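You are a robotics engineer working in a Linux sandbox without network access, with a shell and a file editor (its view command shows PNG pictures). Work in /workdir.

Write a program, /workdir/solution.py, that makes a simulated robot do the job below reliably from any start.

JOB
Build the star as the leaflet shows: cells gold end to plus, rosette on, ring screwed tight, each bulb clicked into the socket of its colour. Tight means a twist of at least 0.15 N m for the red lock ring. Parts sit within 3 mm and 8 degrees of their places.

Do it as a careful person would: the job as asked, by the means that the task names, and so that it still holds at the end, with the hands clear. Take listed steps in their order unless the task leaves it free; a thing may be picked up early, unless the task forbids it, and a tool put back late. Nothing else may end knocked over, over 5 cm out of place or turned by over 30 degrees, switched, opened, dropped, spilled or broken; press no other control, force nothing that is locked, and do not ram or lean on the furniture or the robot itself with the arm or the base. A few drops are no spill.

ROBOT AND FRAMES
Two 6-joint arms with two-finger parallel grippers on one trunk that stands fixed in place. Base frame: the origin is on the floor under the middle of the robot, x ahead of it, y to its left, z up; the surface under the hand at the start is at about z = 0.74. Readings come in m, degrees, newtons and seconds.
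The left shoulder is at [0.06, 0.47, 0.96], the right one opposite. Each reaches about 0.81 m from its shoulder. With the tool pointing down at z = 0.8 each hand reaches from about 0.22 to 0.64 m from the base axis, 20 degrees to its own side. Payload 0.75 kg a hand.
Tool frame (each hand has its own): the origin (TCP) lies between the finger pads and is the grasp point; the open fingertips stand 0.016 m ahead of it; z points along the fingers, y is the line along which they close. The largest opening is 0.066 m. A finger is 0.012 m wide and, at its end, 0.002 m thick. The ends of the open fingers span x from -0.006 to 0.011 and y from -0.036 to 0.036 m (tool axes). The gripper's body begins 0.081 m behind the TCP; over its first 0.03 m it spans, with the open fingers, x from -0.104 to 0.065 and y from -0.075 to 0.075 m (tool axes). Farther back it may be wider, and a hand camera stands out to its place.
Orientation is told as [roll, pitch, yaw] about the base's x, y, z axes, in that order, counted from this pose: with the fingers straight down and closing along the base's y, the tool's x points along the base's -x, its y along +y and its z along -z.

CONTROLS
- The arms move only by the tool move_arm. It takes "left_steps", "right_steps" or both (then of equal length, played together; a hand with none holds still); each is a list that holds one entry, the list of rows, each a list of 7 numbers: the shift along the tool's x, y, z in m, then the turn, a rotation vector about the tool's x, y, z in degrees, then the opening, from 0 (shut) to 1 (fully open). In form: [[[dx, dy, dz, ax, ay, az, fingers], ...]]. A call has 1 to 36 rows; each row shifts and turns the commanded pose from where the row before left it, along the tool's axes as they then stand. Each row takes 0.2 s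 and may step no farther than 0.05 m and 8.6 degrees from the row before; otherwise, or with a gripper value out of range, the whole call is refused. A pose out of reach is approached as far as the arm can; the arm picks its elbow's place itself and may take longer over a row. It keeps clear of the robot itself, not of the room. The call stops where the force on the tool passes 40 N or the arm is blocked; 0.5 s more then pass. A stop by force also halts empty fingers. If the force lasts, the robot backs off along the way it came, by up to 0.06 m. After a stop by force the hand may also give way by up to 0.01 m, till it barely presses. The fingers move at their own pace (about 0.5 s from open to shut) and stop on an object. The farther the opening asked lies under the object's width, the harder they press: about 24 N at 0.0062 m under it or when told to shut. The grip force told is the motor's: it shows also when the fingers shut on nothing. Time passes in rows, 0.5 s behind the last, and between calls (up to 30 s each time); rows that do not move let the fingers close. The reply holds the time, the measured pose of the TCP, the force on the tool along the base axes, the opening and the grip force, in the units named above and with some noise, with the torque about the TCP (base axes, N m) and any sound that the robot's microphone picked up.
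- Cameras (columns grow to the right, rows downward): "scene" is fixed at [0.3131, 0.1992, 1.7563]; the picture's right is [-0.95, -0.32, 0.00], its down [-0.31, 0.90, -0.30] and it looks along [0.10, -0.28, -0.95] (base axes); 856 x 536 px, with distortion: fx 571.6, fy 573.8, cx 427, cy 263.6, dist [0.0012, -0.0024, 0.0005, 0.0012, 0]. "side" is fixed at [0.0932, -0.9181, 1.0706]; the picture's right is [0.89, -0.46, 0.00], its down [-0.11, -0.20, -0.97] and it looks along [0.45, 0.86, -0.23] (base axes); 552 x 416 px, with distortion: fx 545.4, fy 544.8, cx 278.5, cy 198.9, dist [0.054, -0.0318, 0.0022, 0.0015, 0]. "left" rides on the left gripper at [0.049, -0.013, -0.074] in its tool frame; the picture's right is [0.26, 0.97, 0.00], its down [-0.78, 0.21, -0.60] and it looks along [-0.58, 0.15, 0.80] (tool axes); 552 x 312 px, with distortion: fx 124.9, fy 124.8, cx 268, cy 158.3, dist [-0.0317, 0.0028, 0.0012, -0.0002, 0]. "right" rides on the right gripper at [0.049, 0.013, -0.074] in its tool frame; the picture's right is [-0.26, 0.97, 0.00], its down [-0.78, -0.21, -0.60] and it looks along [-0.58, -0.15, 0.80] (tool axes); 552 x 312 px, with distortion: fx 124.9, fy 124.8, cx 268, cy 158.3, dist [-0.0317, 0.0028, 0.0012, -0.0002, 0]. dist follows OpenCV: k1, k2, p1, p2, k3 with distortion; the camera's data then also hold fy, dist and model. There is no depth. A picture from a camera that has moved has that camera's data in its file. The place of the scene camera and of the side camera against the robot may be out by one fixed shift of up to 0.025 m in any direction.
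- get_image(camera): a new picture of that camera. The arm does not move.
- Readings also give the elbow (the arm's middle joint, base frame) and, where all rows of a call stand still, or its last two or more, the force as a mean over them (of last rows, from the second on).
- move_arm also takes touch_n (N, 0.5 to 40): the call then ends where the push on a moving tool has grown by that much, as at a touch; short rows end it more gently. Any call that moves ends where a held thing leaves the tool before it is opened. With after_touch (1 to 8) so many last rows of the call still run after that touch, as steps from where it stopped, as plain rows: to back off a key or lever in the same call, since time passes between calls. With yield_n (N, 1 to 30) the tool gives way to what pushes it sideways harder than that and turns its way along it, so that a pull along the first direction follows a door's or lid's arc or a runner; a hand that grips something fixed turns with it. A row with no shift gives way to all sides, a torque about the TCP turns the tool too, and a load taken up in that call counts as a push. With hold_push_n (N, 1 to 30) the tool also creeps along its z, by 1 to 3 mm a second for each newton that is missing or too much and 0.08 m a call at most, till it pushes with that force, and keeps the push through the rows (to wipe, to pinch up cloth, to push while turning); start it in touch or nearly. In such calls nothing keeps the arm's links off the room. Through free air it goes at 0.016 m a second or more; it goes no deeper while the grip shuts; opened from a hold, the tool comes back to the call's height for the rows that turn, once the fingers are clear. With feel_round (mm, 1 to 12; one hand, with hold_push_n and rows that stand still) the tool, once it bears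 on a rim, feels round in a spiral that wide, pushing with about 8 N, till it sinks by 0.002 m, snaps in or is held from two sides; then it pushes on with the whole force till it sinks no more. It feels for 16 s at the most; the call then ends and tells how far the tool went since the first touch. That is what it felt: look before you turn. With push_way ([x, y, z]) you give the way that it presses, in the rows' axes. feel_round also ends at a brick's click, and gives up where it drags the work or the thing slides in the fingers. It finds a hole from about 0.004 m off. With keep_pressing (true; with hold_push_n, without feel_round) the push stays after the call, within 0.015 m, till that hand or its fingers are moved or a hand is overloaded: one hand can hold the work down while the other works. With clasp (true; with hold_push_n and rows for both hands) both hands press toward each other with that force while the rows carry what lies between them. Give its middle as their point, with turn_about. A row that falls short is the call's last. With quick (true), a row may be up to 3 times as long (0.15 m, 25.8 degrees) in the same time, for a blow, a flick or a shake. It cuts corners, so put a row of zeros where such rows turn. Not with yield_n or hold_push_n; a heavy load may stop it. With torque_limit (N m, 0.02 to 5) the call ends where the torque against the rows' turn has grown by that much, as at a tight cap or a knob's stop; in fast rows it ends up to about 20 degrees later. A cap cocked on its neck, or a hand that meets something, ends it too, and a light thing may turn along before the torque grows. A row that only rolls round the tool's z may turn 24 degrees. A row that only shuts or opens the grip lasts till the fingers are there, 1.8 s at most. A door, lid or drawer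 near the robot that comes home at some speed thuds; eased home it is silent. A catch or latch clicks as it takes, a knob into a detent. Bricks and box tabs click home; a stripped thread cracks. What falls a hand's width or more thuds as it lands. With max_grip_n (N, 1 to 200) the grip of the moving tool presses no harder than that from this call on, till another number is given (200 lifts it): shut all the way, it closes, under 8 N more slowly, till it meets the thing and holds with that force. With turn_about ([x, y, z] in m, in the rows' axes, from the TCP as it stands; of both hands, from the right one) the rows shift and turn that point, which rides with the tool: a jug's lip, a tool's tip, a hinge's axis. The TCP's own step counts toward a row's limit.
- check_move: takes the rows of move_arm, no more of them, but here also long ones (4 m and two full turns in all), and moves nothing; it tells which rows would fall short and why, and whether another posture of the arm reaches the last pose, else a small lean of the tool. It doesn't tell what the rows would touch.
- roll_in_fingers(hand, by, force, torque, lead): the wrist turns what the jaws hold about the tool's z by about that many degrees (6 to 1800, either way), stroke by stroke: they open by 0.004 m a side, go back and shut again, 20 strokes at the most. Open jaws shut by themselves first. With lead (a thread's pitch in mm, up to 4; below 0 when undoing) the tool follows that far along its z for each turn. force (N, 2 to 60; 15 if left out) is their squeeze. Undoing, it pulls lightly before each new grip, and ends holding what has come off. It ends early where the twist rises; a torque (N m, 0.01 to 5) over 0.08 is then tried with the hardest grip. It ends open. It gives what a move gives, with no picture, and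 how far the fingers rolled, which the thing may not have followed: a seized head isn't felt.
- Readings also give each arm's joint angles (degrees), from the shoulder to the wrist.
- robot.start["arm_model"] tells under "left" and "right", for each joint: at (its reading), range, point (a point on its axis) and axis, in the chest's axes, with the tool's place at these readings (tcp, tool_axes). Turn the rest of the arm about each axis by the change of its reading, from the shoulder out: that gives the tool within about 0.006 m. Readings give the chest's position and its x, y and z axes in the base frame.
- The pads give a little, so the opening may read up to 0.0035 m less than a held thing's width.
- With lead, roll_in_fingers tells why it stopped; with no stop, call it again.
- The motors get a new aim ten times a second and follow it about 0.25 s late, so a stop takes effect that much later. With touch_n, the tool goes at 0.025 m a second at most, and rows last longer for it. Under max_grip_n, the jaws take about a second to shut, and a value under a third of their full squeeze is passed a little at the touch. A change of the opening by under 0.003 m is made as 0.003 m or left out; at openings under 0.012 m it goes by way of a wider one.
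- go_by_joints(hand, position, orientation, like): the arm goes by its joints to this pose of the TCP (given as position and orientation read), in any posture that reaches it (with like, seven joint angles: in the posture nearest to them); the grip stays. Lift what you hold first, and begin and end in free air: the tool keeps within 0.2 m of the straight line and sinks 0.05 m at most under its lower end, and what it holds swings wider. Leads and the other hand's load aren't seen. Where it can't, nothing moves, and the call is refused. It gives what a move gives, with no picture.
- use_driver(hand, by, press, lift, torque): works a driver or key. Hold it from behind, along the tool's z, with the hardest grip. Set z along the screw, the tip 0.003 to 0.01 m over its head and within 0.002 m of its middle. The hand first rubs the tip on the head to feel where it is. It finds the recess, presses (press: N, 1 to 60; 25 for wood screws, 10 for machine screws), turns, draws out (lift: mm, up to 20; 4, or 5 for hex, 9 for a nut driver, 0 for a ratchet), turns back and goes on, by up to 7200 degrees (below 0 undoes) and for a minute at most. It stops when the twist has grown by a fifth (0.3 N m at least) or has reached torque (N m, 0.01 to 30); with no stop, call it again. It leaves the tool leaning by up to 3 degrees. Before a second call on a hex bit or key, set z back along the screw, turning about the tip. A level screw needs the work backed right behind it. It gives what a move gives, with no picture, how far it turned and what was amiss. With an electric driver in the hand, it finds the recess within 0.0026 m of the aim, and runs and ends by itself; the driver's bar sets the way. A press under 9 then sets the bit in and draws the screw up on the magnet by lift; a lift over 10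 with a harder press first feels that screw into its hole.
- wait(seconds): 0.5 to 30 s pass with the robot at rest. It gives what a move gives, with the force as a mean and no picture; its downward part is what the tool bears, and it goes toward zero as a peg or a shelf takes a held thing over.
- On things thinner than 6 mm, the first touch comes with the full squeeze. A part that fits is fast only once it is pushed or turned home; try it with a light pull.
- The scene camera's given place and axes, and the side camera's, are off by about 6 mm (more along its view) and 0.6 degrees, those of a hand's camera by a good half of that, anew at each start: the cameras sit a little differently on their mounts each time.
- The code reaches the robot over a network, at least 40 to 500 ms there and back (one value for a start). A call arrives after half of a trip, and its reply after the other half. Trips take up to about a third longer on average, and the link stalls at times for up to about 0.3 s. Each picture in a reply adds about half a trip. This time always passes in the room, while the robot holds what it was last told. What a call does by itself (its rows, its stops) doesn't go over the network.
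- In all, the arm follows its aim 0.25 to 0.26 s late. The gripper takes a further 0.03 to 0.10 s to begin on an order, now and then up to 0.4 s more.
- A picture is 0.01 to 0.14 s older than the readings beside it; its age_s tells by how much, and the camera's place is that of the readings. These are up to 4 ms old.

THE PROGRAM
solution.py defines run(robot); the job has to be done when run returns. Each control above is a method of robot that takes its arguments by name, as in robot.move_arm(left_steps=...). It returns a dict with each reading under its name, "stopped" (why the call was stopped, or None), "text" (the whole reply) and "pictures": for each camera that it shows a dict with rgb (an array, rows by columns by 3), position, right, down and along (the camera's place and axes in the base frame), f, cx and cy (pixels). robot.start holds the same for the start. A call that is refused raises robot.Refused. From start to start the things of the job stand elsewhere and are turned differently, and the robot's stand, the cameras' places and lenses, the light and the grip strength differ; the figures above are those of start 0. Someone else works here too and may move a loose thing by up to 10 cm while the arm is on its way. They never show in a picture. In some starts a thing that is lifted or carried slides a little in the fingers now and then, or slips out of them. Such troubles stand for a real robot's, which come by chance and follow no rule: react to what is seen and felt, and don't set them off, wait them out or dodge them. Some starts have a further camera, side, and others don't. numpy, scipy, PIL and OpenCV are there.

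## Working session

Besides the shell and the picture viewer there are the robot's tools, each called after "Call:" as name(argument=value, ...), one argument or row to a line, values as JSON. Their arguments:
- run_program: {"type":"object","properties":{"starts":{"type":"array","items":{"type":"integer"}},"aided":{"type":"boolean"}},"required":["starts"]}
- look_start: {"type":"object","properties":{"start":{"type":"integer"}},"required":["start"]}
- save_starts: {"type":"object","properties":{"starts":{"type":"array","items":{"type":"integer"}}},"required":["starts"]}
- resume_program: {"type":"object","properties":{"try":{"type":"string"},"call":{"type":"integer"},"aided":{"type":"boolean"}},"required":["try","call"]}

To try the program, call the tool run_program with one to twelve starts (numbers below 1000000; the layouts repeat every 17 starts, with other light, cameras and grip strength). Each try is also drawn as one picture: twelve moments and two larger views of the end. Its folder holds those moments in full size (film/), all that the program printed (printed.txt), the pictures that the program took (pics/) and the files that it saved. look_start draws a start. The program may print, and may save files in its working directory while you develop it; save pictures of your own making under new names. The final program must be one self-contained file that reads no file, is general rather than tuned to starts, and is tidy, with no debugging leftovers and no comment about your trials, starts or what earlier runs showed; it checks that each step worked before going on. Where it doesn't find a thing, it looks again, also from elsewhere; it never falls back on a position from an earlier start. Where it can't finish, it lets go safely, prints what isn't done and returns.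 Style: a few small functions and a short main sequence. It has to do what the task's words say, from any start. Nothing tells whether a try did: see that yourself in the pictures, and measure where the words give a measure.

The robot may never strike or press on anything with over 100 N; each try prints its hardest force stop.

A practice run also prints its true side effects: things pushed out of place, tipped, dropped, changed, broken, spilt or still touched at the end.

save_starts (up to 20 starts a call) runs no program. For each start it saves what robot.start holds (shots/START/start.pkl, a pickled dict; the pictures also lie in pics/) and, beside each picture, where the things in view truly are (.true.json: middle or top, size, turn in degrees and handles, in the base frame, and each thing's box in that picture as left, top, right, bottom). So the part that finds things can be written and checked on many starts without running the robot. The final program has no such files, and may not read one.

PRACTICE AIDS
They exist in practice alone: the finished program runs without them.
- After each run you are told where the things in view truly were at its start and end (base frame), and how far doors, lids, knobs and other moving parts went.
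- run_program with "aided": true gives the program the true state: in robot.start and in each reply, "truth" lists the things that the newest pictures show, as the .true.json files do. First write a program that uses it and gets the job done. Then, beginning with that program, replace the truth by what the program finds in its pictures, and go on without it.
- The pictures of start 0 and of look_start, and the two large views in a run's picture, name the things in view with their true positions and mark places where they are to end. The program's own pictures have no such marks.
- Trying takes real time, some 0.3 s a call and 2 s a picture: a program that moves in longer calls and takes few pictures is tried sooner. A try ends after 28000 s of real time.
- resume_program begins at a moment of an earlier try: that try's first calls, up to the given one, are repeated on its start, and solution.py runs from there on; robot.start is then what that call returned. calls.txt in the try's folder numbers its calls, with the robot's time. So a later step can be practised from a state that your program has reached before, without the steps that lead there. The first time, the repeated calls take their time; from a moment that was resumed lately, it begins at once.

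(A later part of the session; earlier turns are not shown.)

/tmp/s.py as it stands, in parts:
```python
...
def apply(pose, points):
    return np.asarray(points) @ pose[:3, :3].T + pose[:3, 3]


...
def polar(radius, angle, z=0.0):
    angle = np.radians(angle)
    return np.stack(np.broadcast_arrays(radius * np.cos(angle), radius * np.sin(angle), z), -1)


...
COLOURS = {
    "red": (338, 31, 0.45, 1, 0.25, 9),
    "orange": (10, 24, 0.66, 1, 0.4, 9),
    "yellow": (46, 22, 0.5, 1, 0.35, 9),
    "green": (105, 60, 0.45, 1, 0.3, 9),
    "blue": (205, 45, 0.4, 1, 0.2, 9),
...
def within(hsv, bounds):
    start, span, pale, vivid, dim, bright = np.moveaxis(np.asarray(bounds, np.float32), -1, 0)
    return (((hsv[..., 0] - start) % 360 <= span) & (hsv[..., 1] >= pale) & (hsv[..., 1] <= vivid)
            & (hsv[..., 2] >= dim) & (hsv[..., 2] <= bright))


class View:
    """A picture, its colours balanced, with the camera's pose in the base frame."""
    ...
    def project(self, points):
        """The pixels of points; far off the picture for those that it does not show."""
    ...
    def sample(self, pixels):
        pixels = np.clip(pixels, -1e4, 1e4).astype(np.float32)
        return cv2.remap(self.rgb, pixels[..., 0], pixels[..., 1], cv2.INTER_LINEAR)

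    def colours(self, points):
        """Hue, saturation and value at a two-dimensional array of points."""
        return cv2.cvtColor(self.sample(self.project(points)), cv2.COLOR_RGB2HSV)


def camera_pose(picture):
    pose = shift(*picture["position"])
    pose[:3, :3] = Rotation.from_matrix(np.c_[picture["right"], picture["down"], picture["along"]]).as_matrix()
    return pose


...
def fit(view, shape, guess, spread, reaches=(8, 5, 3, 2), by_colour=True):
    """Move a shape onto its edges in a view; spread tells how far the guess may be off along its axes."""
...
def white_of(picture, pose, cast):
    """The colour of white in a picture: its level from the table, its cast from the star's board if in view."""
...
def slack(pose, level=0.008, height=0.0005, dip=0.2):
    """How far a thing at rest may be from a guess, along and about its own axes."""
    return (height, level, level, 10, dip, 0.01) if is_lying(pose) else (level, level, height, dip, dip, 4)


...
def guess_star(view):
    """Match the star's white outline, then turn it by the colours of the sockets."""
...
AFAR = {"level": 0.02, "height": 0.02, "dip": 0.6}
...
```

```bash
cd /workdir && cat src/30_shapes.py src/40_finding.py
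```

```text
# ------------------------------------------------------------------ shapes

# Heights on the star; the ring is put on where the thread starts and is screwed down to the rosette's hub.
BOARD, SOCKET_TOP, SHOULDER_TOP, HUB_TOP, THREAD_START, POST_TOP = 0.012, 0.028, 0.0365, 0.0495, 0.0585, 0.0626
CHAMFER = 0.0015
SOCKET_ANGLE = {"orange": 18, "red": 90, "yellow": 162, "green": 234, "blue": 306}
SOCKETS = {colour: polar(0.113, angle) for colour, angle in SOCKET_ANGLE.items()}
STAR_CORNERS = polar(np.tile([0.1665, 0.0787], 5), 18 + 36 * np.arange(10), BOARD)
BULB_FOOT, BULB_COLLAR = -0.0328, -0.0223
GLASS = [(-0.011, 0.0084), (-0.0075, 0.0097), (-0.0035, 0.0114), (0.001, 0.0115), (0.0055, 0.0111),
         (0.01, 0.0096), (0.015, 0.008), (0.02, 0.0062), (0.0245, 0.0037), (0.027, 0.001)]


def star_shape(eye):
    """The frame has its origin on the table under the post, and its plus marks toward x."""
    edges = []
    for k, (a, b) in enumerate(zip(STAR_CORNERS, np.roll(STAR_CORNERS, -1, 0))):
        parts = np.linspace(0.05, 0.8, 12) if k % 2 else np.linspace(0.2, 0.95, 12)
        edges.append(Edge("white", "ground", a + parts[:, None] * (b - a), np.tile(b - a, (12, 1))))
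    for colour, centre in SOCKETS.items():
        edges += [rim(colour, "white", 0.01645, BOARD + 0.0011, centre),
                  rim(colour, "hole", -0.006, SOCKET_TOP - CHAMFER, centre, 12)]
    return edges + [flanks("dark green", "white", [(0.016, 0.0168), (0.032, 0.0168)], eye),
                    rim("dark green", "white", 0.0168, BOARD),
                    rim("white", "hole", -0.006, POST_TOP - CHAMFER, count=12)]


def socket_shape(colour):
    """One socket, in the star's frame; the white one is in the post, with the lock ring round it."""
    if colour == "white":
        return lambda eye: [rim("red", "any", 0.0202, POST_TOP, count=40), rim("red", "any", -0.0127, POST_TOP),
                            rim("white", "hole", -0.006, POST_TOP - CHAMFER, count=16)]

    def edges(eye):
        flange = unhidden(rim(colour, "any", 0.01645, 0.0141, count=30), [(BOARD, 0.0104), (SOCKET_TOP, 0.0104)],
                          eye - SOCKETS[colour])
        top = rim(colour, "any", 0.0104, SOCKET_TOP)
        mouth = rim(colour, "hole", -0.006, SOCKET_TOP - CHAMFER, count=16)
        return [edge._replace(points=edge.points + SOCKETS[colour]) for edge in (flange, top, mouth)]
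    return edges


FINGERTIP = 0.018
# Edges of a finger that its camera sees, in mm, with y counted from the tip's inner face.
FINGER_EDGES = np.array([[[-2.9, 0.4, 12.8], [-22.8, 5.6, -45.0]], [[3.0, 0.0, 17.0], [-2.6, 0.1, 14.6]],
                         [[16.4, 17.5, -22.9], [8.6, 3.3, 13.9]], [[13.5, 5.5, -46.3], [17.5, 6.0, -50.6]],
                         [[20.3, 7.3, -53.3], [16.9, 7.6, -55.2]], [[-18.1, 7.2, -59.6], [-18.1, 7.2, -66.4]]])


def finger_shape(opening):
    edges = []
    for side, (ends, count) in product((1, -1), zip(FINGER_EDGES, (14, 3, 12, 4, 3, 4))):
        a, b = (ends / 1000 + [0, opening / 2, 0]) * [1, side, 1]
        edges.append(Edge("finger", "any", np.linspace(a, b, count), np.tile(side * (b - a), (count, 1))))
    return lambda eye: edges


def revolve(profile, centre=(0, 0, 0), step=0.0014):
    """Points all over a body of revolution and its top."""
    corners = np.r_[profile, [[profile[-1][0], 0]]]
    line = np.concatenate([np.linspace(a, b, int(norm(b - a) / step) + 2) for a, b in zip(corners, corners[1:])])
    return centre + np.concatenate([polar(radius, np.arange(0, 360, np.degrees(step / (radius + step))), z)
                                    for z, radius in line])


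def block(xs, ys, zs, step):
    """Points all over the faces of a box."""
    points = np.stack(np.meshgrid(*[np.linspace(a, b, int((b - a) / step) + 2) for a, b in (xs, ys, zs)]), -1)
    points = points.reshape(-1, 3)
    return points[((points == points.min(0)) | (points == points.max(0))).any(1)]


def star_points():
    flat = block((-0.17, 0.17), (-0.17, 0.17), (BOARD, BOARD), 0.0014)
    board = flat[[covers(STAR_CORNERS, point) for point in flat]]
    clips = [block(sorted([0.016 * end, 0.03 * end]), (y - 0.01, y + 0.01), (0.029, 0.029), 0.0014)
             for end, y in product((1, -1), (0.04, -0.04))]
    beds = [block((-0.03, 0.03), (y - 0.009, y + 0.009), (0.014, 0.014), 0.0014) for y in (0.04, -0.04)]
    return np.concatenate([board, *clips, *beds, revolve([(SHOULDER_TOP, 0.0168)]), revolve([(POST_TOP, 0.013)])]
                          + [revolve([(0.014, 0.0165), (0.014, 0.011), (SOCKET_TOP, 0.011)], centre)
                             for centre in SOCKETS.values()])


def finger_points():
    """The outside of the finger at +y, with y counted from its tip's inner face."""
    points = []
    for back in np.r_[0:0.03:0.003, 0.03:0.1:0.007]:
        wide = min(back, 0.07)
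        points.append(block((-0.002 - 0.33 * wide, 0.008 + 0.25 * wide), (0.09 * wide, 0.0025 + 0.39 * back),
                            (FINGERTIP - back,) * 2, 0.005 + back / 5))
    return np.unique(np.concatenate(points), axis=0)


STAR_POINTS, FINGER_POINTS = star_points(), finger_points()
# The rail, the hand camera, the block opposite it and the wrist.
HAND_POINTS = np.concatenate([block((-0.035, 0.035), (-0.075, 0.075), (-0.12, -0.081), 0.016),
                              block((0.035, 0.064), (-0.028, 0.028), (-0.1, -0.071), 0.014),
                              block((-0.104, -0.035), (-0.03, 0.03), (-0.14, -0.092), 0.016),
                              block((-0.045, 0.045), (-0.04, 0.04), (-0.23, -0.12), 0.022)])


class Thing:
    """Something on the table: its edges as a function of the eye, points on its surface and its pose.

    The fingers grip it across a width and stay above a floor; enough is the share of its edges that proves it.
    """

    def __init__(self, name, shape, points, enough, width=0.0, floor=0.0):
        self.name, self.shape, self.points, self.enough = name, shape, points, enough
        self.width, self.floor, self.pose, self.tried = width, floor, None, []

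    def at(self, pose):
        """The same thing, imagined elsewhere."""
        other = copy(self)
        other.pose = pose
        return other


GLIMPSE = Thing("partly hidden star frame", star_shape, None, 0.15)


class Block(Thing):
    """A block of pine that is only in the way."""

    def __init__(self, name, length, breadth, height):
        self.corners = np.array([[1, 1, 2], [-1, 1, 2], [-1, -1, 2], [1, -1, 2]]) * [length, breadth, height] / 2
        edges = [Edge("pine", "any", np.linspace(a, b, 14)[1:-1], np.tile(b - a, (12, 1)))
                 for a, b in zip(self.corners, np.roll(self.corners, -1, 0))]
        super().__init__(name, lambda eye: edges, block(*self.corners[[2, 0]].T, 0.0014), 0.4)

    def is_under(self, points):
        return np.all(np.abs(apply(inv(self.pose), points))[..., :2] < self.corners[0, :2], -1)


class Part(Thing):
    """A body of revolution about z: bands of one colour each, as pairs of height and radius.

    Its rests are the poses, above the table's origin, in which it may be found, and it is laid down in
    the first. In the star's frame it belongs at its seat; if it misses that, it stops higher by its entry.
    """

    def __init__(self, name, bands, rests, seat, entry, push, width, floor, bore=0.0):
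        self.bands, self.rests, self.seat, self.entry, self.push, self.bore = bands, rests, seat, entry, push, bore
        self.profile, self.socket = np.concatenate([profile for _, profile in bands]), None
        self.clicked = self.seated = False
        super().__init__(name, self.edges, revolve(self.profile), 0.45, width, floor)

    def edges(self, eye):
        (first, _), (last, _) = self.bands[0], self.bands[-1]
        ends = (first, *self.profile[0], 1), (last, *self.profile[-1], -1)
        edges = [flanks(colour, "any", profile, eye) for colour, profile in self.bands]
        edges += [arc(above, below, *profile[0], eye, 1)
                  for (below, _), (above, profile) in zip(self.bands, self.bands[1:])]
        edges += [arc(colour, "any", z, radius, eye, way, True) for colour, z, radius, way in ends]
        if self.bore:
            edges.append(rim(last, "any", -self.bore, self.profile[-1, 0]))
        elif angle_between(eye, UP) < 25:
            edges = [edges[len(self.bands) - 1], rim(last, "any", *self.profile[self.profile[:, 1].argmax(), ::-1])]
        else:
            edges += [arc(colour, colour, z, radius, eye, way)
                      for colour, z, radius, way in ends if radius > 0.006 and (z - eye[2]) * way > 0.004]
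            edges = [unhidden(edge, self.profile, eye) for edge in edges]
        if self.profile[0, 1] > 0.03:
            edges = [rim(first, "any", *self.profile[0, ::-1], count=60), edges[-1]]
        return edges


def lying(height, dip=0):
    return shift(z=TABLE + height) @ turn("y", 90 + dip)


def make_cell(which, y):
    bands = [("black", [(-0.025, 0.007), (0.0085, 0.007)]), ("gold", [(0.0085, 0.007), (0.0245, 0.007)])]
    seat = shift(0, y, 0.024) @ turn("y", 90)
    return Part(f"{which} cell", bands, [lying(0.007)], seat, 0.012, 17, 0.014, -0.0055)


def make_rosette():
    bands = [("gold", [(0.004, 0.061), (0.005, 0.0223), (0.013, 0.0223)])]
    return Part("rosette", bands, [shift(z=TABLE)], shift(z=SHOULDER_TOP), 0.025, 6, 0.0446, 0.005, 0.0127)


def make_ring():
    bands = [("red", [(0, 0.0202), (0.013, 0.0202)])]
    return Part("ring", bands, [shift(z=TABLE)], shift(z=THREAD_START), 0.0058, 6, 0.0404, 0.003, 0.0128)


def make_bulb(colour):
    bands = [("brass", [(BULB_FOOT, 0.0053), (-0.0308, 0.0058), (BULB_COLLAR, 0.0058)]),
             ("dark green", [(BULB_COLLAR, 0.0092), (GLASS[0][0], 0.0092)]), (colour, GLASS)]
    mouth = POST_TOP * UP if colour == "white" else SOCKETS[colour] + SOCKET_TOP * UP
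    bulb = Part(f"{colour} bulb", bands, [lying(0.0115, -6), lying(0.0115, 5), shift(z=TABLE + 0.04)],
                shift(*mouth - BULB_COLLAR * UP), 0.012, 15, 0.023, -0.012)
    bulb.socket = Thing("socket", socket_shape(colour), None, 0.5)
    return bulb

# ----------------------------------------------------------------- finding

def is_lying(pose):
    return abs(pose[2, 2]) < 0.7


def slack(pose, level=0.008, height=0.0005, dip=0.2):
    """How far a thing at rest may be from a guess, along and about its own axes."""
    return (height, level, level, 10, dip, 0.01) if is_lying(pose) else (level, level, height, dip, dip, 4)


def measure(view, thing, guess, **doubts):
    """The pose of a thing that should be near a guess; None if the view does not show it there."""
    if guess is None:
        return None
    found = fit(view, thing.shape, guess, slack(guess, **doubts))
    return found.pose if found.share > thing.enough else None


def measure_closely(view, part, guess, spread, least=0.8):
    """The pose of a part in a close view, set on its sharpest edges whatever the light; None if it is not there."""
    rough = fit(view, part.shape, guess, spread, (12, 8, 5, 3, 2))
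    starts = [rough.pose] + [guess @ shift(z=along) for along in (0, 0.005, -0.005)]
    fine = max((fit(view, part.shape, start, spread, (10, 6, 4, 3, 2, 2), by_colour=False) for start in starts),
               key=lambda found: found.count)
    note('    close', part.name, round(rough.share, 2), round(fine.share, 2), mm(to_step(inv(guess) @ fine.pose)))  # dev
    if fine.share <= 0.8 and rough.share > part.enough:
        return rough.pose
    return fine.pose if fine.share > least else None


def shows(view, part, pose):
    """Whether a view has the colour of a part's top band where a pose puts it."""
    colour, profile = part.bands[-1]
    points = revolve(profile)[None, ::5]
    return pose is not None and within(view.colours(apply(pose, points)), COLOURS[colour]).mean() > 0.3


def match_outline(view, colour, corners, yaws):
    """The level pose in which an outline best covers a patch of one colour that has the table round it."""
    step, half = 0.004, 46
    hsv = view.colours(map_points(TABLE + corners[0, 2], step))
    patch, table = (within(hsv, COLOURS[name]).astype(np.float32) for name in (colour, "table"))
    matches = []
    for yaw in yaws:
        pixels = np.round(apply(turn("z", yaw), corners)[:, 1::-1] / step + half).astype(np.int32)
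        body = cv2.fillPoly(np.zeros((2 * half + 1,) * 2, np.float32), [pixels], 1)
        around = cv2.dilate(body, np.ones((13, 13))) - body
        match = cv2.filter2D(patch, -1, (body - 1.5 * around) / body.sum())
        match *= 0.3 + cv2.filter2D(table, -1, around / around.sum())
        matches.append((match.max(), yaw, *MAP_CORNER + step * np.array(np.unravel_index(match.argmax(), match.shape))))
    _, yaw, x, y = max(matches)
    return shift(x, y, TABLE) @ turn("z", yaw)


def guess_star(view):
    """Match the star's white outline, then turn it by the colours of the sockets."""
    outline = match_outline(view, "white", STAR_CORNERS, range(0, 72, 6))
    disc = polar(np.array([[0.008], [0.013]]), np.arange(0, 360, 30), BOARD)
    return max((outline @ turn("z", 72 * k) for k in range(5)),
               key=lambda pose: sum(within(view.colours(apply(pose, disc + centre)), COLOURS[colour]).sum()
                                    for colour, centre in SOCKETS.items()))


def stencils(part, pose, step):
    """For each colour of a part seen from above: where it should be, less where it should not, and its weight."""
    half = int((np.abs(part.profile).max() + 0.008) / step)
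    x, y = np.mgrid[-half:half + 1, -half:half + 1] * step
    if is_lying(pose):
        along, across = x * pose[0, 2] + y * pose[1, 2], np.abs(x * pose[1, 2] - y * pose[0, 2])
        areas = [(colour, across < np.interp(along, *np.transpose(profile), 0, 0)) for colour, profile in part.bands]
    else:
        areas = [(part.bands[-1][0], (np.hypot(x, y) >= part.bore) & (np.hypot(x, y) < part.profile[:, 1].max()))]
    body = np.any([area for _, area in areas], 0).astype(np.uint8)
    around = cv2.dilate(body, np.ones((7, 7))) > cv2.dilate(body, np.ones((3, 3)))
    for colour, area in areas:
        beside = around & (cv2.dilate(area.astype(np.uint8), np.ones((7, 7))) > 0)
        yield colour, (area / area.sum() - beside / beside.sum()).astype(np.float32), area.sum() / body.sum()


def spot(view, part, taken, holder, step=0.002):
    """Search the table for a part, leaving out some points and radii; a bulb can only stand in its holder."""
    guesses = []
    for rest in part.rests[-2:]:
        points = map_points(rest[2, 3] + part.profile[-1, 0] * bool(part.bore), step)
        hsv, free = view.colours(points), points[..., 0] < 0.8
        if part.socket and not is_lying(rest):
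            free &= holder.pose is not None and holder.is_under(points)
        for point, radius in taken:
            free &= norm(points[..., :2] - point[:2], axis=2) > radius
        masks = {colour: within(hsv, COLOURS[colour]).astype(np.float32) for colour, _ in part.bands}
        matches = []
        for yaw in range(0, 360, 15 if is_lying(rest) else 360):
            pose = turn("z", yaw) @ rest
            match = free * np.prod([np.maximum(cv2.filter2D(masks[colour], -1, stencil), 0.1)**weight
                                    for colour, stencil, weight in stencils(part, pose, step)], 0)
            matches.append((match.max(), shift(*points.reshape(-1, 3)[match.argmax(), :2]) @ pose))
        guesses.append(max(matches, key=lambda entry: entry[0]))
    fits = [fit(view, part.shape, guess, slack(guess)) for score, guess in guesses if score > 0.4]
    best = max(fits, key=lambda found: found.share, default=None)
    return best.pose if best and best.share > 0.4 else None


def find(view, thing, **doubts):
    """The pose of the star or a block where it was, unless the view shows it better elsewhere; None if nowhere."""
    is_block = isinstance(thing, Block)
    guess = match_outline(view, "pine", thing.corners, range(0, 180, 6)) if is_block else guess_star(view)
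    fits = [fit(view, thing.shape, pose, slack(pose, **doubts)) for pose in (thing.pose, guess) if pose is not None]
    best = fits[-1] if fits[-1].share > fits[0].share + 0.1 else fits[0]
    return best.pose if best.share > thing.enough else None


def bare_table(view):
    """The cells of the map that show the table, with nothing larger than a bulb on it."""
    table = within(view.colours(map_points(TABLE, GRID)), COLOURS["table"]).astype(np.uint8)
    return cv2.morphologyEx(table, cv2.MORPH_CLOSE, np.ones((23, 23))) > 0
```

```bash
cd /workdir && cat > t16.py <<'EOF'
"""for each try: the hand picture that best shows both cells in the star before the rosette goes on"""
import sys,glob,json,cv2,numpy as np
from dev import *
tiles=[]
for d in sorted(glob.glob(f'runs/{sys.argv[1]}_start*')):
    best=None
    for f in sorted(glob.glob(d+'/pics/*_scene.png')):
        j=json.load(open(f[:-3]+'json'));j['rgb']=cv2.imread(f)[...,::-1].copy()
        pose=camera_pose(j);v=View(j,pose,white_of(j,pose,None))
        g=guess_star(v);s=fit(v,star_shape,g,slack(g,**AFAR))
        hub=within(v.colours(apply(s.pose,polar(np.array([[.03],[.05]]),np.arange(0,360,15),.042))),COLOURS['gold']).mean()
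        if hub>.5: break
        best=v,s.pose,f
    v,P,f=best
    y,x=np.mgrid[.075:-.075:300j,-.075:.075:300j]
    im=(np.clip(v.sample(v.project(apply(P,np.stack([x,y,0*x+.026],-1)))),0,1.2)*212).astype(np.uint8)[...,::-1].copy()
    cv2.putText(im,d[-3:],(4,16),0,.55,(0,0,255),2);tiles.append(im)
while len(tiles)%4: tiles.append(tiles[0]*0)
cv2.imwrite('v/polarity.png',np.vstack([np.hstack(tiles[i:i+4]) for i in range(0,len(tiles),4)]))
EOF
timeout 500 python3 t16.py 073 && echo ok
```

```text
ok
```

View /workdir/v/polarity.png

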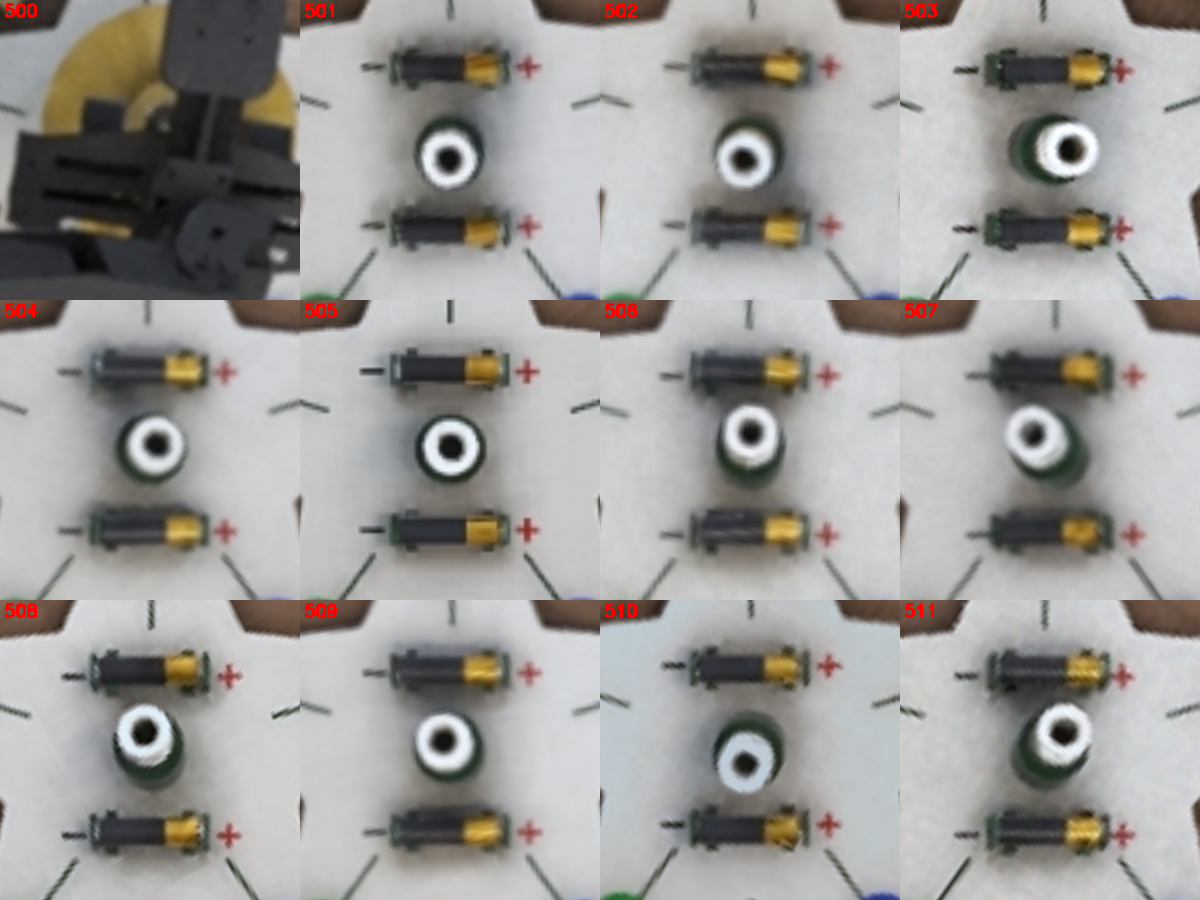

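Call:
run_program(
  starts=[512,513,514,515,516,517,518,519,520,521,522,523],
)

```text
start 512: the program ran to its end; ended at 749 s after 400 calls; force stops 0; side effects: none; picture: runs/074_start512/film.png
truly, at the start (base frame, m): star frame middle [0.528, -0.041, 0.771], turned 180.0 degrees; gold rosette middle [0.661, 0.192, 0.746], turned -178.0 degrees; green bulb middle [0.599, -0.23, 0.751], turned 163.0 degrees; white bulb middle [0.677, -0.239, 0.751], turned 96.0 degrees; red bulb middle [0.328, -0.367, 0.751], turned -58.0 degrees; orange bulb middle [0.395, -0.236, 0.751], turned -145.0 degrees; blue bulb middle [0.298, -0.248, 0.751], turned 14.0 degrees; yellow bulb middle [0.634, -0.343, 0.751], turned -95.0 degrees; penlight cell middle [0.28, 0.167, 0.747], turned -33.0 degrees; penlight cell middle [0.496, 0.155, 0.753], turned -98.0 degrees; red lock ring middle [0.562, 0.36, 0.746], turned -111.0 degrees; bulb holder middle [0.51, -0.35, 0.749], turned -90.0 degrees; cell rest middle [0.473, 0.159, 0.744], turned -98.0 degrees
truly, at the end (base frame, m): star frame middle [0.4, -0.006, 0.771], turned 162.0 degrees; gold rosette middle [0.405, 0.008, 0.783], turned 134.0 degrees; green bulb middle [0.496, 0.073, 0.787], turned -65.0 degrees; white bulb middle [0.405, 0.007, 0.822], turned -168.0 degrees; red bulb middle [0.37, -0.099, 0.787], turned -57.0 degrees; orange bulb middle [0.293, 0.008, 0.787], turned -41.0 degrees; blue bulb middle [0.37, 0.114, 0.787], turned -123.0 degrees; yellow bulb middle [0.495, -0.059, 0.787], turned -51.0 degrees; penlight cell middle [0.417, 0.045, 0.765], turned 162.0 degrees; penlight cell middle [0.392, -0.031, 0.765], turned 162.0 degrees; red lock ring middle [0.405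, 0.007, 0.796], turned -29.0 degrees; bulb holder middle [0.51, -0.35, 0.749], turned -90.0 degrees
The star is built.

start 513: the program ran to its end; ended at 809 s after 392 calls; force stops 0; side effects: none; picture: runs/074_start513/film.png
truly, at the start (base frame, m): star frame middle [0.461, -0.05, 0.771], turned 173.0 degrees; gold rosette middle [0.699, 0.26, 0.746], turned 61.0 degrees; green bulb middle [0.358, -0.336, 0.751], turned 20.0 degrees; white bulb middle [0.655, -0.263, 0.751], turned -73.0 degrees; red bulb middle [0.318, -0.426, 0.751], turned -65.0 degrees; orange bulb middle [0.635, -0.356, 0.751], turned -164.0 degrees; blue bulb middle [0.472, -0.518, 0.751], turned 113.0 degrees; yellow bulb middle [0.419, -0.352, 0.751], turned 169.0 degrees; penlight cell middle [0.363, 0.227, 0.747], turned 113.0 degrees; penlight cell middle [0.457, 0.185, 0.753], turned -122.0 degrees; red lock ring middle [0.504, 0.316, 0.746], turned 176.0 degrees; cell rest middle [0.437, 0.197, 0.744], turned -122.0 degrees; bulb holder middle [0.51, -0.35, 0.749], turned -90.0 degrees
truly, at the end (base frame, m): star frame middle [0.403, -0.007, 0.771], turned 157.0 degrees; gold rosette middle [0.409, 0.006, 0.783], turned -66.0 degrees; green bulb middle [0.505, 0.063, 0.787], turned -71.0 degrees; white bulb middle [0.408, 0.006, 0.822], turned -40.0 degrees; red bulb middle [0.364, -0.097, 0.787], turned -50.0 degrees; orange bulb middle [0.297, 0.017, 0.787], turned -48.0 degrees; blue bulb middle [0.384, 0.115, 0.787], turned -125.0 degrees; yellow bulb middle [0.492, -0.068, 0.787], turned -57.0 degrees; penlight cell middle [0.393, -0.031, 0.765], turned 157.0 degrees; penlight cell middle [0.424, 0.043, 0.765], turned 157.0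 degrees; red lock ring middle [0.408, 0.006, 0.796], turned 2.0 degrees; bulb holder middle [0.51, -0.35, 0.749], turned -90.0 degrees
The star is built.

start 514: the program ran to its end; ended at 761 s after 402 calls; force stops 0; side effects: none; picture: runs/074_start514/film.png
truly, at the start (base frame, m): star frame middle [0.503, 0.002, 0.771], turned -1.0 degrees; gold rosette middle [0.698, 0.325, 0.746], turned 88.0 degrees; green bulb middle [0.637, -0.492, 0.751], turned -171.0 degrees; white bulb middle [0.538, -0.497, 0.751], turned -21.0 degrees; red bulb middle [0.399, -0.316, 0.751], turned -60.0 degrees; orange bulb middle [0.35, -0.215, 0.751], turned -81.0 degrees; blue bulb middle [0.61, -0.21, 0.751], turned -118.0 degrees; yellow bulb middle [0.302, -0.217, 0.751], turned 154.0 degrees; penlight cell middle [0.299, 0.107, 0.747], turned -111.0 degrees; penlight cell middle [0.508, 0.388, 0.747], turned 143.0 degrees; red lock ring middle [0.474, 0.465, 0.746], turned -127.0 degrees; bulb holder middle [0.51, -0.3, 0.749], turned -90.0 degrees; cell rest middle [0.472, 0.281, 0.744], turned -68.0 degrees
truly, at the end (base frame, m): star frame middle [0.404, 0.012, 0.771], turned 0.0 degrees; gold rosette middle [0.404, -0.003, 0.783], turned 117.0 degrees; green bulb middle [0.339, -0.093, 0.787], turned -40.0 degrees; white bulb middle [0.405, -0.002, 0.822], turned -171.0 degrees; red bulb middle [0.404, 0.11, 0.787], turned -129.0 degrees; orange bulb middle [0.511, 0.033, 0.787], turned -77.0 degrees; blue bulb middle [0.471, -0.093, 0.787], turned -34.0 degrees; yellow bulb middle [0.298, 0.032, 0.787], turned -96.0 degrees; penlight cell middle [0.404, 0.038, 0.765], turned 0.0 degrees; penlight cell middle [0.405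, -0.042, 0.766], turned 0.0 degrees; red lock ring middle [0.405, -0.002, 0.796], turned 153.0 degrees
While trying to fit the white bulb: the white bulb is not fast on its seat.
The star is built.

start 515: the program ran to its end; ended at 977 s after 461 calls; force stops 0; side effects: none; picture: runs/074_start515/film.png
truly, at the start (base frame, m): star frame middle [0.604, 0.11, 0.771], turned 97.0 degrees; gold rosette middle [0.619, 0.355, 0.746], turned -89.0 degrees; green bulb middle [0.338, -0.009, 0.751], turned -95.0 degrees; white bulb middle [0.629, -0.328, 0.751], turned -18.0 degrees; red bulb middle [0.553, -0.363, 0.751], turned 34.0 degrees; orange bulb middle [0.343, -0.291, 0.751], turned -135.0 degrees; blue bulb middle [0.364, -0.083, 0.751], turned 18.0 degrees; yellow bulb middle [0.664, -0.134, 0.751], turned 176.0 degrees; penlight cell middle [0.361, 0.156, 0.747], turned -175.0 degrees; penlight cell middle [0.44, 0.499, 0.747], turned 53.0 degrees; red lock ring middle [0.638, 0.502, 0.746], turned 150.0 degrees; bulb holder middle [0.51, -0.2, 0.749], turned -90.0 degrees; cell rest middle [0.47, 0.34, 0.744], turned -90.0 degrees
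truly, at the end (base frame, m): star frame middle [0.391, 0.025, 0.771], turned 89.0 degrees; gold rosette middle [0.405, 0.025, 0.783], turned 25.0 degrees; green bulb middle [0.495, -0.043, 0.787], turned -47.0 degrees; white bulb middle [0.405, 0.024, 0.822], turned -125.0 degrees; red bulb middle [0.293, 0.026, 0.787], turned -32.0 degrees; orange bulb middle [0.372, 0.131, 0.787], turned -133.0 degrees; blue bulb middle [0.497, 0.089, 0.787], turned 144.0 degrees; yellow bulb middle [0.369, -0.082, 0.787], turned -170.0 degrees; penlight cell middle [0.365, 0.025, 0.765], turned 88.0 degrees; penlight cell middle [0.445, 0.024, 0.765], turned 89.0 degrees; red lock ring middle [0.405, 0.024, 0.796], turned -88.0 degrees; cell rest middle [0.47, 0.34, 0.744], turned -90.0 degrees
The star is built.

start 516: the program ran to its end; ended at 809 s after 427 calls; force stops 0; side effects: none; picture: runs/074_start516/film.png
truly, at the start (base frame, m): star frame middle [0.6, -0.057, 0.771], turned -99.0 degrees; gold rosette middle [0.662, 0.255, 0.746], turned -142.0 degrees; green bulb middle [0.667, -0.339, 0.751], turned 88.0 degrees; white bulb middle [0.283, -0.229, 0.751], turned 75.0 degrees; red bulb middle [0.354, -0.49, 0.751], turned 127.0 degrees; orange bulb middle [0.69, -0.257, 0.751], turned 129.0 degrees; blue bulb middle [0.387, -0.172, 0.751], turned 108.0 degrees; yellow bulb middle [0.647, -0.442, 0.751], turned -65.0 degrees; penlight cell middle [0.348, -0.028, 0.747], turned 24.0 degrees; penlight cell middle [0.491, 0.287, 0.747], turned 86.0 degrees; red lock ring middle [0.436, 0.302, 0.746], turned 72.0 degrees; bulb holder middle [0.51, -0.35, 0.749], turned -90.0 degrees; cell rest middle [0.47, 0.19, 0.744],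 turned -90.0 degrees
truly, at the end (base frame, m): star frame middle [0.416, -0.009, 0.771], turned -80.0 degrees; gold rosette middle [0.403, -0.011, 0.783], turned 113.0 degrees; green bulb middle [0.302, 0.039, 0.787], turned -70.0 degrees; white bulb middle [0.403, -0.011, 0.822], turned -178.0 degrees; red bulb middle [0.513, 0.008, 0.787], turned -55.0 degrees; orange bulb middle [0.455, -0.11, 0.787], turned -147.0 degrees; blue bulb middle [0.324, -0.091, 0.787], turned -1.0 degrees; yellow bulb middle [0.419, 0.1, 0.787], turned -148.0 degrees; penlight cell middle [0.442, -0.004, 0.765], turned -81.0 degrees; penlight cell middle [0.363, -0.018, 0.765], turned -80.0 degrees; red lock ring middle [0.403, -0.011, 0.796], turned -83.0 degrees; bulb holder middle [0.51, -0.35, 0.749], turned -90.0 degrees
The star is built.

start 517: the program ran to its end; ended at 871 s after 464 calls; force stops 0; side effects: none; picture: runs/074_start517/film.png
truly, at the start (base frame, m): star frame middle [0.647, -0.097, 0.771], turned -10.0 degrees; gold rosette middle [0.708, 0.24, 0.746], turned 3.0 degrees; green bulb middle [0.441, -0.065, 0.751], turned -149.0 degrees; white bulb middle [0.731, -0.391, 0.751], turned -171.0 degrees; red bulb middle [0.331, -0.366, 0.751], turned -66.0 degrees; orange bulb middle [0.331, -0.286, 0.751], turned 122.0 degrees; blue bulb middle [0.324, -0.207, 0.751], turned -106.0 degrees; yellow bulb middle [0.574, -0.564, 0.751], turned 126.0 degrees; penlight cell middle [0.382, -0.137, 0.747], turned -32.0 degrees; penlight cell middle [0.594, 0.159, 0.747], turned 60.0 degrees; red lock ring middle [0.57, 0.291, 0.746], turned 46.0 degrees; cell rest middle [0.47, 0.14, 0.744], turned -90.0 degrees; bulb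 holder middle [0.51, -0.4, 0.749], turned -90.0 degrees
truly, at the end (base frame, m): star frame middle [0.413, 0.019, 0.771], turned -58.0 degrees; gold rosette middle [0.401, 0.011, 0.783], turned -111.0 degrees; green bulb middle [0.289, 0.02, 0.787], turned -54.0 degrees; white bulb middle [0.401, 0.012, 0.822], turned -43.0 degrees; red bulb middle [0.496, 0.071, 0.787], turned -67.0 degrees; orange bulb middle [0.487, -0.06, 0.787], turned -39.0 degrees; blue bulb middle [0.359, -0.092, 0.787], turned -19.0 degrees; yellow bulb middle [0.374, 0.121, 0.787], turned -124.0 degrees; penlight cell middle [0.367, -0.009, 0.766], turned -57.0 degrees; penlight cell middle [0.435, 0.033, 0.765], turned -58.0 degrees; red lock ring middle [0.401, 0.012, 0.796], turned -125.0 degrees; bulb holder middle [0.51, -0.4, 0.749], turned -90.0 degrees
The star is built.

start 518: the program ran to its end; ended at 928 s after 463 calls; force stops 0; side effects: none; picture: runs/074_start518/film.png
truly, at the start (base frame, m): star frame middle [0.636, 0.11, 0.771], turned 11.0 degrees; gold rosette middle [0.698, 0.439, 0.746], turned 155.0 degrees; green bulb middle [0.334, -0.327, 0.751], turned -110.0 degrees; white bulb middle [0.654, -0.162, 0.751], turned -114.0 degrees; red bulb middle [0.387, -0.22, 0.751], turned 50.0 degrees; orange bulb middle [0.406, -0.082, 0.751], turned -66.0 degrees; blue bulb middle [0.396, -0.151, 0.751], turned -160.0 degrees; yellow bulb middle [0.633, -0.364, 0.751], turned -84.0 degrees; penlight cell middle [0.411, 0.011, 0.747], turned -110.0 degrees; penlight cell middle [0.329, 0.129, 0.747], turned -94.0 degrees; red lock ring middle [0.285, 0.403, 0.746], turned 28.0 degrees; cell rest middle [0.47, 0.34, 0.744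], turned -90.0 degrees; bulb holder middle [0.51, -0.2, 0.749], turned -90.0 degrees
truly, at the end (base frame, m): star frame middle [0.404, 0.041, 0.771], turned 12.0 degrees; gold rosette middle [0.407, 0.027, 0.783], turned 17.0 degrees; green bulb middle [0.361, -0.076, 0.787], turned 162.0 degrees; white bulb middle [0.406, 0.027, 0.822], turned -49.0 degrees; red bulb middle [0.383, 0.136, 0.787], turned -114.0 degrees; orange bulb middle [0.503, 0.083, 0.787], turned -50.0 degrees; blue bulb middle [0.49, -0.048, 0.787], turned -40.0 degrees; yellow bulb middle [0.295, 0.038, 0.787], turned -40.0 degrees; penlight cell middle [0.415, -0.012, 0.765], turned 13.0 degrees; penlight cell middle [0.398, 0.066, 0.765], turned 12.0 degrees; red lock ring middle [0.406, 0.027, 0.796], turned -42.0 degrees; cell rest middle [0.47, 0.34, 0.744], turned -90.0 degrees
The star is built.

start 519: the program ran to its end; ended at 899 s after 464 calls; force stops 0; side effects: none; picture: runs/074_start519/film.png
truly, at the start (base frame, m): star frame middle [0.617, 0.117, 0.771], turned 90.0 degrees; gold rosette middle [0.664, 0.376, 0.746], turned 51.0 degrees; green bulb middle [0.608, -0.358, 0.751], turned 117.0 degrees; white bulb middle [0.355, 0.0, 0.751], turned 19.0 degrees; red bulb middle [0.353, -0.247, 0.751], turned -16.0 degrees; orange bulb middle [0.631, -0.1, 0.751], turned 19.0 degrees; blue bulb middle [0.429, -0.085, 0.751], turned -171.0 degrees; yellow bulb middle [0.293, -0.079, 0.751], turned 163.0 degrees; penlight cell middle [0.363, 0.19, 0.747], turned -39.0 degrees; penlight cell middle [0.415, 0.268, 0.747], turned -76.0 degrees; red lock ring middle [0.625, 0.54, 0.746], turned -59.0 degrees; cell rest middle [0.47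, 0.34, 0.744], turned -90.0 degrees; bulb holder middle [0.51, -0.2, 0.749], turned -90.0 degrees
truly, at the end (base frame, m): star frame middle [0.395, 0.029, 0.771], turned 89.0 degrees; gold rosette middle [0.409, 0.029, 0.783], turned 91.0 degrees; green bulb middle [0.498, -0.038, 0.787], turned -45.0 degrees; white bulb middle [0.409, 0.029, 0.822], turned -173.0 degrees; red bulb middle [0.297, 0.031, 0.787], turned -36.0 degrees; orange bulb middle [0.376, 0.136, 0.787], turned -107.0 degrees; blue bulb middle [0.5, 0.093, 0.787], turned -107.0 degrees; yellow bulb middle [0.372, -0.077, 0.787], turned 142.0 degrees; penlight cell middle [0.449, 0.028, 0.765], turned 88.0 degrees; penlight cell middle [0.369, 0.03, 0.765], turned 89.0 degrees; red lock ring middle [0.409, 0.029, 0.796], turned -21.0 degrees; cell rest middle [0.47, 0.34, 0.744], turned -90.0 degrees
The star is built.

start 520: the program ran to its end; ended at 1143 s after 547 calls; force stops 0; side effects: none; picture: runs/074_start520/film.png
truly, at the start (base frame, m): star frame middle [0.587, -0.104, 0.771], turned 86.0 degrees; gold rosette middle [0.655, 0.167, 0.746], turned 112.0 degrees; green bulb middle [0.596, -0.563, 0.751], turned 175.0 degrees; white bulb middle [0.417, -0.583, 0.751], turned 166.0 degrees; red bulb middle [0.745, -0.375, 0.751], turned -25.0 degrees; orange bulb middle [0.282, -0.368, 0.751], turned 159.0 degrees; blue bulb middle [0.405, -0.316, 0.751], turned -31.0 degrees; yellow bulb middle [0.38, -0.205, 0.751], turned -25.0 degrees; penlight cell middle [0.375, -0.123, 0.747], turned 34.0 degrees; penlight cell middle [0.614, 0.29, 0.747], turned -56.0 degrees; red lock ring middle [0.499, 0.36, 0.746], turned -167.0 degrees;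 bulb holder middle [0.51, -0.4, 0.749], turned -90.0 degrees; cell rest middle [0.47, 0.14, 0.744], turned -90.0 degrees
truly, at the end (base frame, m): star frame middle [0.386, 0.011, 0.771], turned 77.0 degrees; gold rosette middle [0.4, 0.008, 0.783], turned 165.0 degrees; green bulb middle [0.474, -0.077, 0.787], turned -145.0 degrees; white bulb middle [0.4, 0.008, 0.822], turned -166.0 degrees; red bulb middle [0.291, 0.033, 0.787], turned -37.0 degrees; orange bulb middle [0.39, 0.119, 0.787], turned -139.0 degrees; blue bulb middle [0.503, 0.052, 0.787], turned -73.0 degrees; yellow bulb middle [0.343, -0.088, 0.787], turned 131.0 degrees; penlight cell middle [0.361, 0.017, 0.765], turned 77.0 degrees; penlight cell middle [0.439, -0.001, 0.766], turned 78.0 degrees; red lock ring middle [0.4, 0.008, 0.796], turned 15.0 degrees; bulb holder middle [0.51, -0.4, 0.749], turned -90.0 degrees
While trying to fit the first cell: the star frame is not where it was.
The star is built.

start 521: the program ran to its end; ended at 1034 s after 446 calls; force stops 0; side effects: none; picture: runs/074_start521/film.png
truly, at the start (base frame, m): star frame middle [0.577, 0.005, 0.771], turned -89.0 degrees; gold rosette middle [0.681, 0.298, 0.746], turned 36.0 degrees; green bulb middle [0.647, -0.479, 0.751], turned -46.0 degrees; white bulb middle [0.314, -0.362, 0.751], turned 12.0 degrees; red bulb middle [0.604, -0.179, 0.751], turned 33.0 degrees; orange bulb middle [0.536, -0.215, 0.777], turned -91.0 degrees; blue bulb middle [0.391, -0.19, 0.751], turned -63.0 degrees; yellow bulb middle [0.304, -0.122, 0.751], turned -34.0 degrees; penlight cell middle [0.39, -0.044, 0.747], turned 122.0 degrees; penlight cell middle [0.464, 0.315, 0.747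], turned 81.0 degrees; red lock ring middle [0.46, 0.406, 0.746], turned 42.0 degrees; cell rest middle [0.473, 0.239, 0.744], turned -65.0 degrees; bulb holder middle [0.504, -0.284, 0.749], turned -91.0 degrees
truly, at the end (base frame, m): star frame middle [0.427, 0.017, 0.771], turned -76.0 degrees; gold rosette middle [0.413, 0.013, 0.783], turned -35.0 degrees; green bulb middle [0.309, 0.055, 0.787], turned -64.0 degrees; white bulb middle [0.413, 0.013, 0.822], turned -29.0 degrees; red bulb middle [0.522, 0.04, 0.787], turned -67.0 degrees; orange bulb middle [0.472, -0.082, 0.787], turned -173.0 degrees; blue bulb middle [0.341, -0.072, 0.787], turned -38.0 degrees; yellow bulb middle [0.421, 0.125, 0.787], turned 67.0 degrees; penlight cell middle [0.374, 0.004, 0.766], turned -75.0 degrees; penlight cell middle [0.452, 0.023, 0.765], turned -77.0 degrees; red lock ring middle [0.413, 0.013, 0.796], turned 73.0 degrees
The star is built.

start 522: the program ran to its end; ended at 828 s after 447 calls; force stops 0; side effects: none; picture: runs/074_start522/film.png
truly, at the start (base frame, m): star frame middle [0.598, -0.082, 0.771], turned -89.0 degrees; gold rosette middle [0.647, 0.168, 0.746], turned 175.0 degrees; green bulb middle [0.322, -0.064, 0.751], turned -179.0 degrees; white bulb middle [0.689, -0.307, 0.751], turned 66.0 degrees; red bulb middle [0.513, -0.277, 0.751], turned 78.0 degrees; orange bulb middle [0.385, -0.171, 0.751], turned 135.0 degrees; blue bulb middle [0.313, -0.216, 0.751], turned -146.0 degrees; yellow bulb middle [0.387, -0.299, 0.751], turned -19.0 degrees; penlight cell middle [0.391, -0.034, 0.747], turned -13.0 degrees; penlight cell middle [0.497, 0.212, 0.747], turned 4.0 degrees; red lock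 ring middle [0.348, 0.261, 0.746], turned 91.0 degrees; cell rest middle [0.47, 0.14, 0.744], turned -90.0 degrees; bulb holder middle [0.51, -0.4, 0.749], turned -90.0 degrees
truly, at the end (base frame, m): star frame middle [0.418, -0.006, 0.771], turned -126.0 degrees; gold rosette middle [0.407, 0.002, 0.783], turned 157.0 degrees; green bulb middle [0.372, 0.108, 0.787], turned -137.0 degrees; white bulb middle [0.407, 0.002, 0.822], turned -31.0 degrees; red bulb middle [0.498, -0.063, 0.787], turned -60.0 degrees; orange bulb middle [0.373, -0.105, 0.787], turned -151.0 degrees; blue bulb middle [0.295, 0.001, 0.787], turned -41.0 degrees; yellow bulb middle [0.497, 0.068, 0.787], turned -79.0 degrees; penlight cell middle [0.374, 0.025, 0.765], turned -126.0 degrees; penlight cell middle [0.439, -0.021, 0.765], turned -125.0 degrees; red lock ring middle [0.407, 0.002, 0.796], turned -28.0 degrees; bulb holder middle [0.51, -0.4, 0.749], turned -90.0 degrees
The star is built.

start 523: the program ran to its end; ended at 909 s after 468 calls; force stops 0; side effects: none; picture: runs/074_start523/film.png
truly, at the start (base frame, m): star frame middle [0.599, -0.017, 0.771], turned -97.0 degrees; gold rosette middle [0.665, 0.246, 0.746], turned -159.0 degrees; green bulb middle [0.299, -0.164, 0.751], turned 85.0 degrees; white bulb middle [0.709, -0.24, 0.751], turned -108.0 degrees; red bulb middle [0.36, -0.115, 0.751], turned -174.0 degrees; orange bulb middle [0.632, -0.299, 0.751], turned -44.0 degrees; blue bulb middle [0.62, -0.38, 0.751], turned 136.0 degrees; yellow bulb middle [0.327, -0.278, 0.751], turned 34.0 degrees; penlight cell middle [0.38, 0.008, 0.747], turned -59.0 degrees; penlight cell middle [0.53, 0.41, 0.747],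 turned 75.0 degrees; red lock ring middle [0.43, 0.329, 0.746], turned 104.0 degrees; bulb holder middle [0.51, -0.3, 0.749], turned -90.0 degrees; cell rest middle [0.47, 0.24, 0.744], turned -90.0 degrees
truly, at the end (base frame, m): star frame middle [0.424, 0.016, 0.771], turned -79.0 degrees; gold rosette middle [0.41, 0.013, 0.783], turned -125.0 degrees; green bulb middle [0.309, 0.061, 0.787], turned -74.0 degrees; white bulb middle [0.41, 0.013, 0.822], turned 179.0 degrees; red bulb middle [0.52, 0.034, 0.787], turned -86.0 degrees; orange bulb middle [0.464, -0.085, 0.787], turned -157.0 degrees; blue bulb middle [0.333, -0.068, 0.787], turned -37.0 degrees; yellow bulb middle [0.425, 0.124, 0.787], turned -132.0 degrees; penlight cell middle [0.371, 0.006, 0.765], turned -79.0 degrees; penlight cell middle [0.449, 0.021, 0.765], turned -80.0 degrees; red lock ring middle [0.41, 0.013, 0.796], turned 165.0 degrees
The star is built.
```

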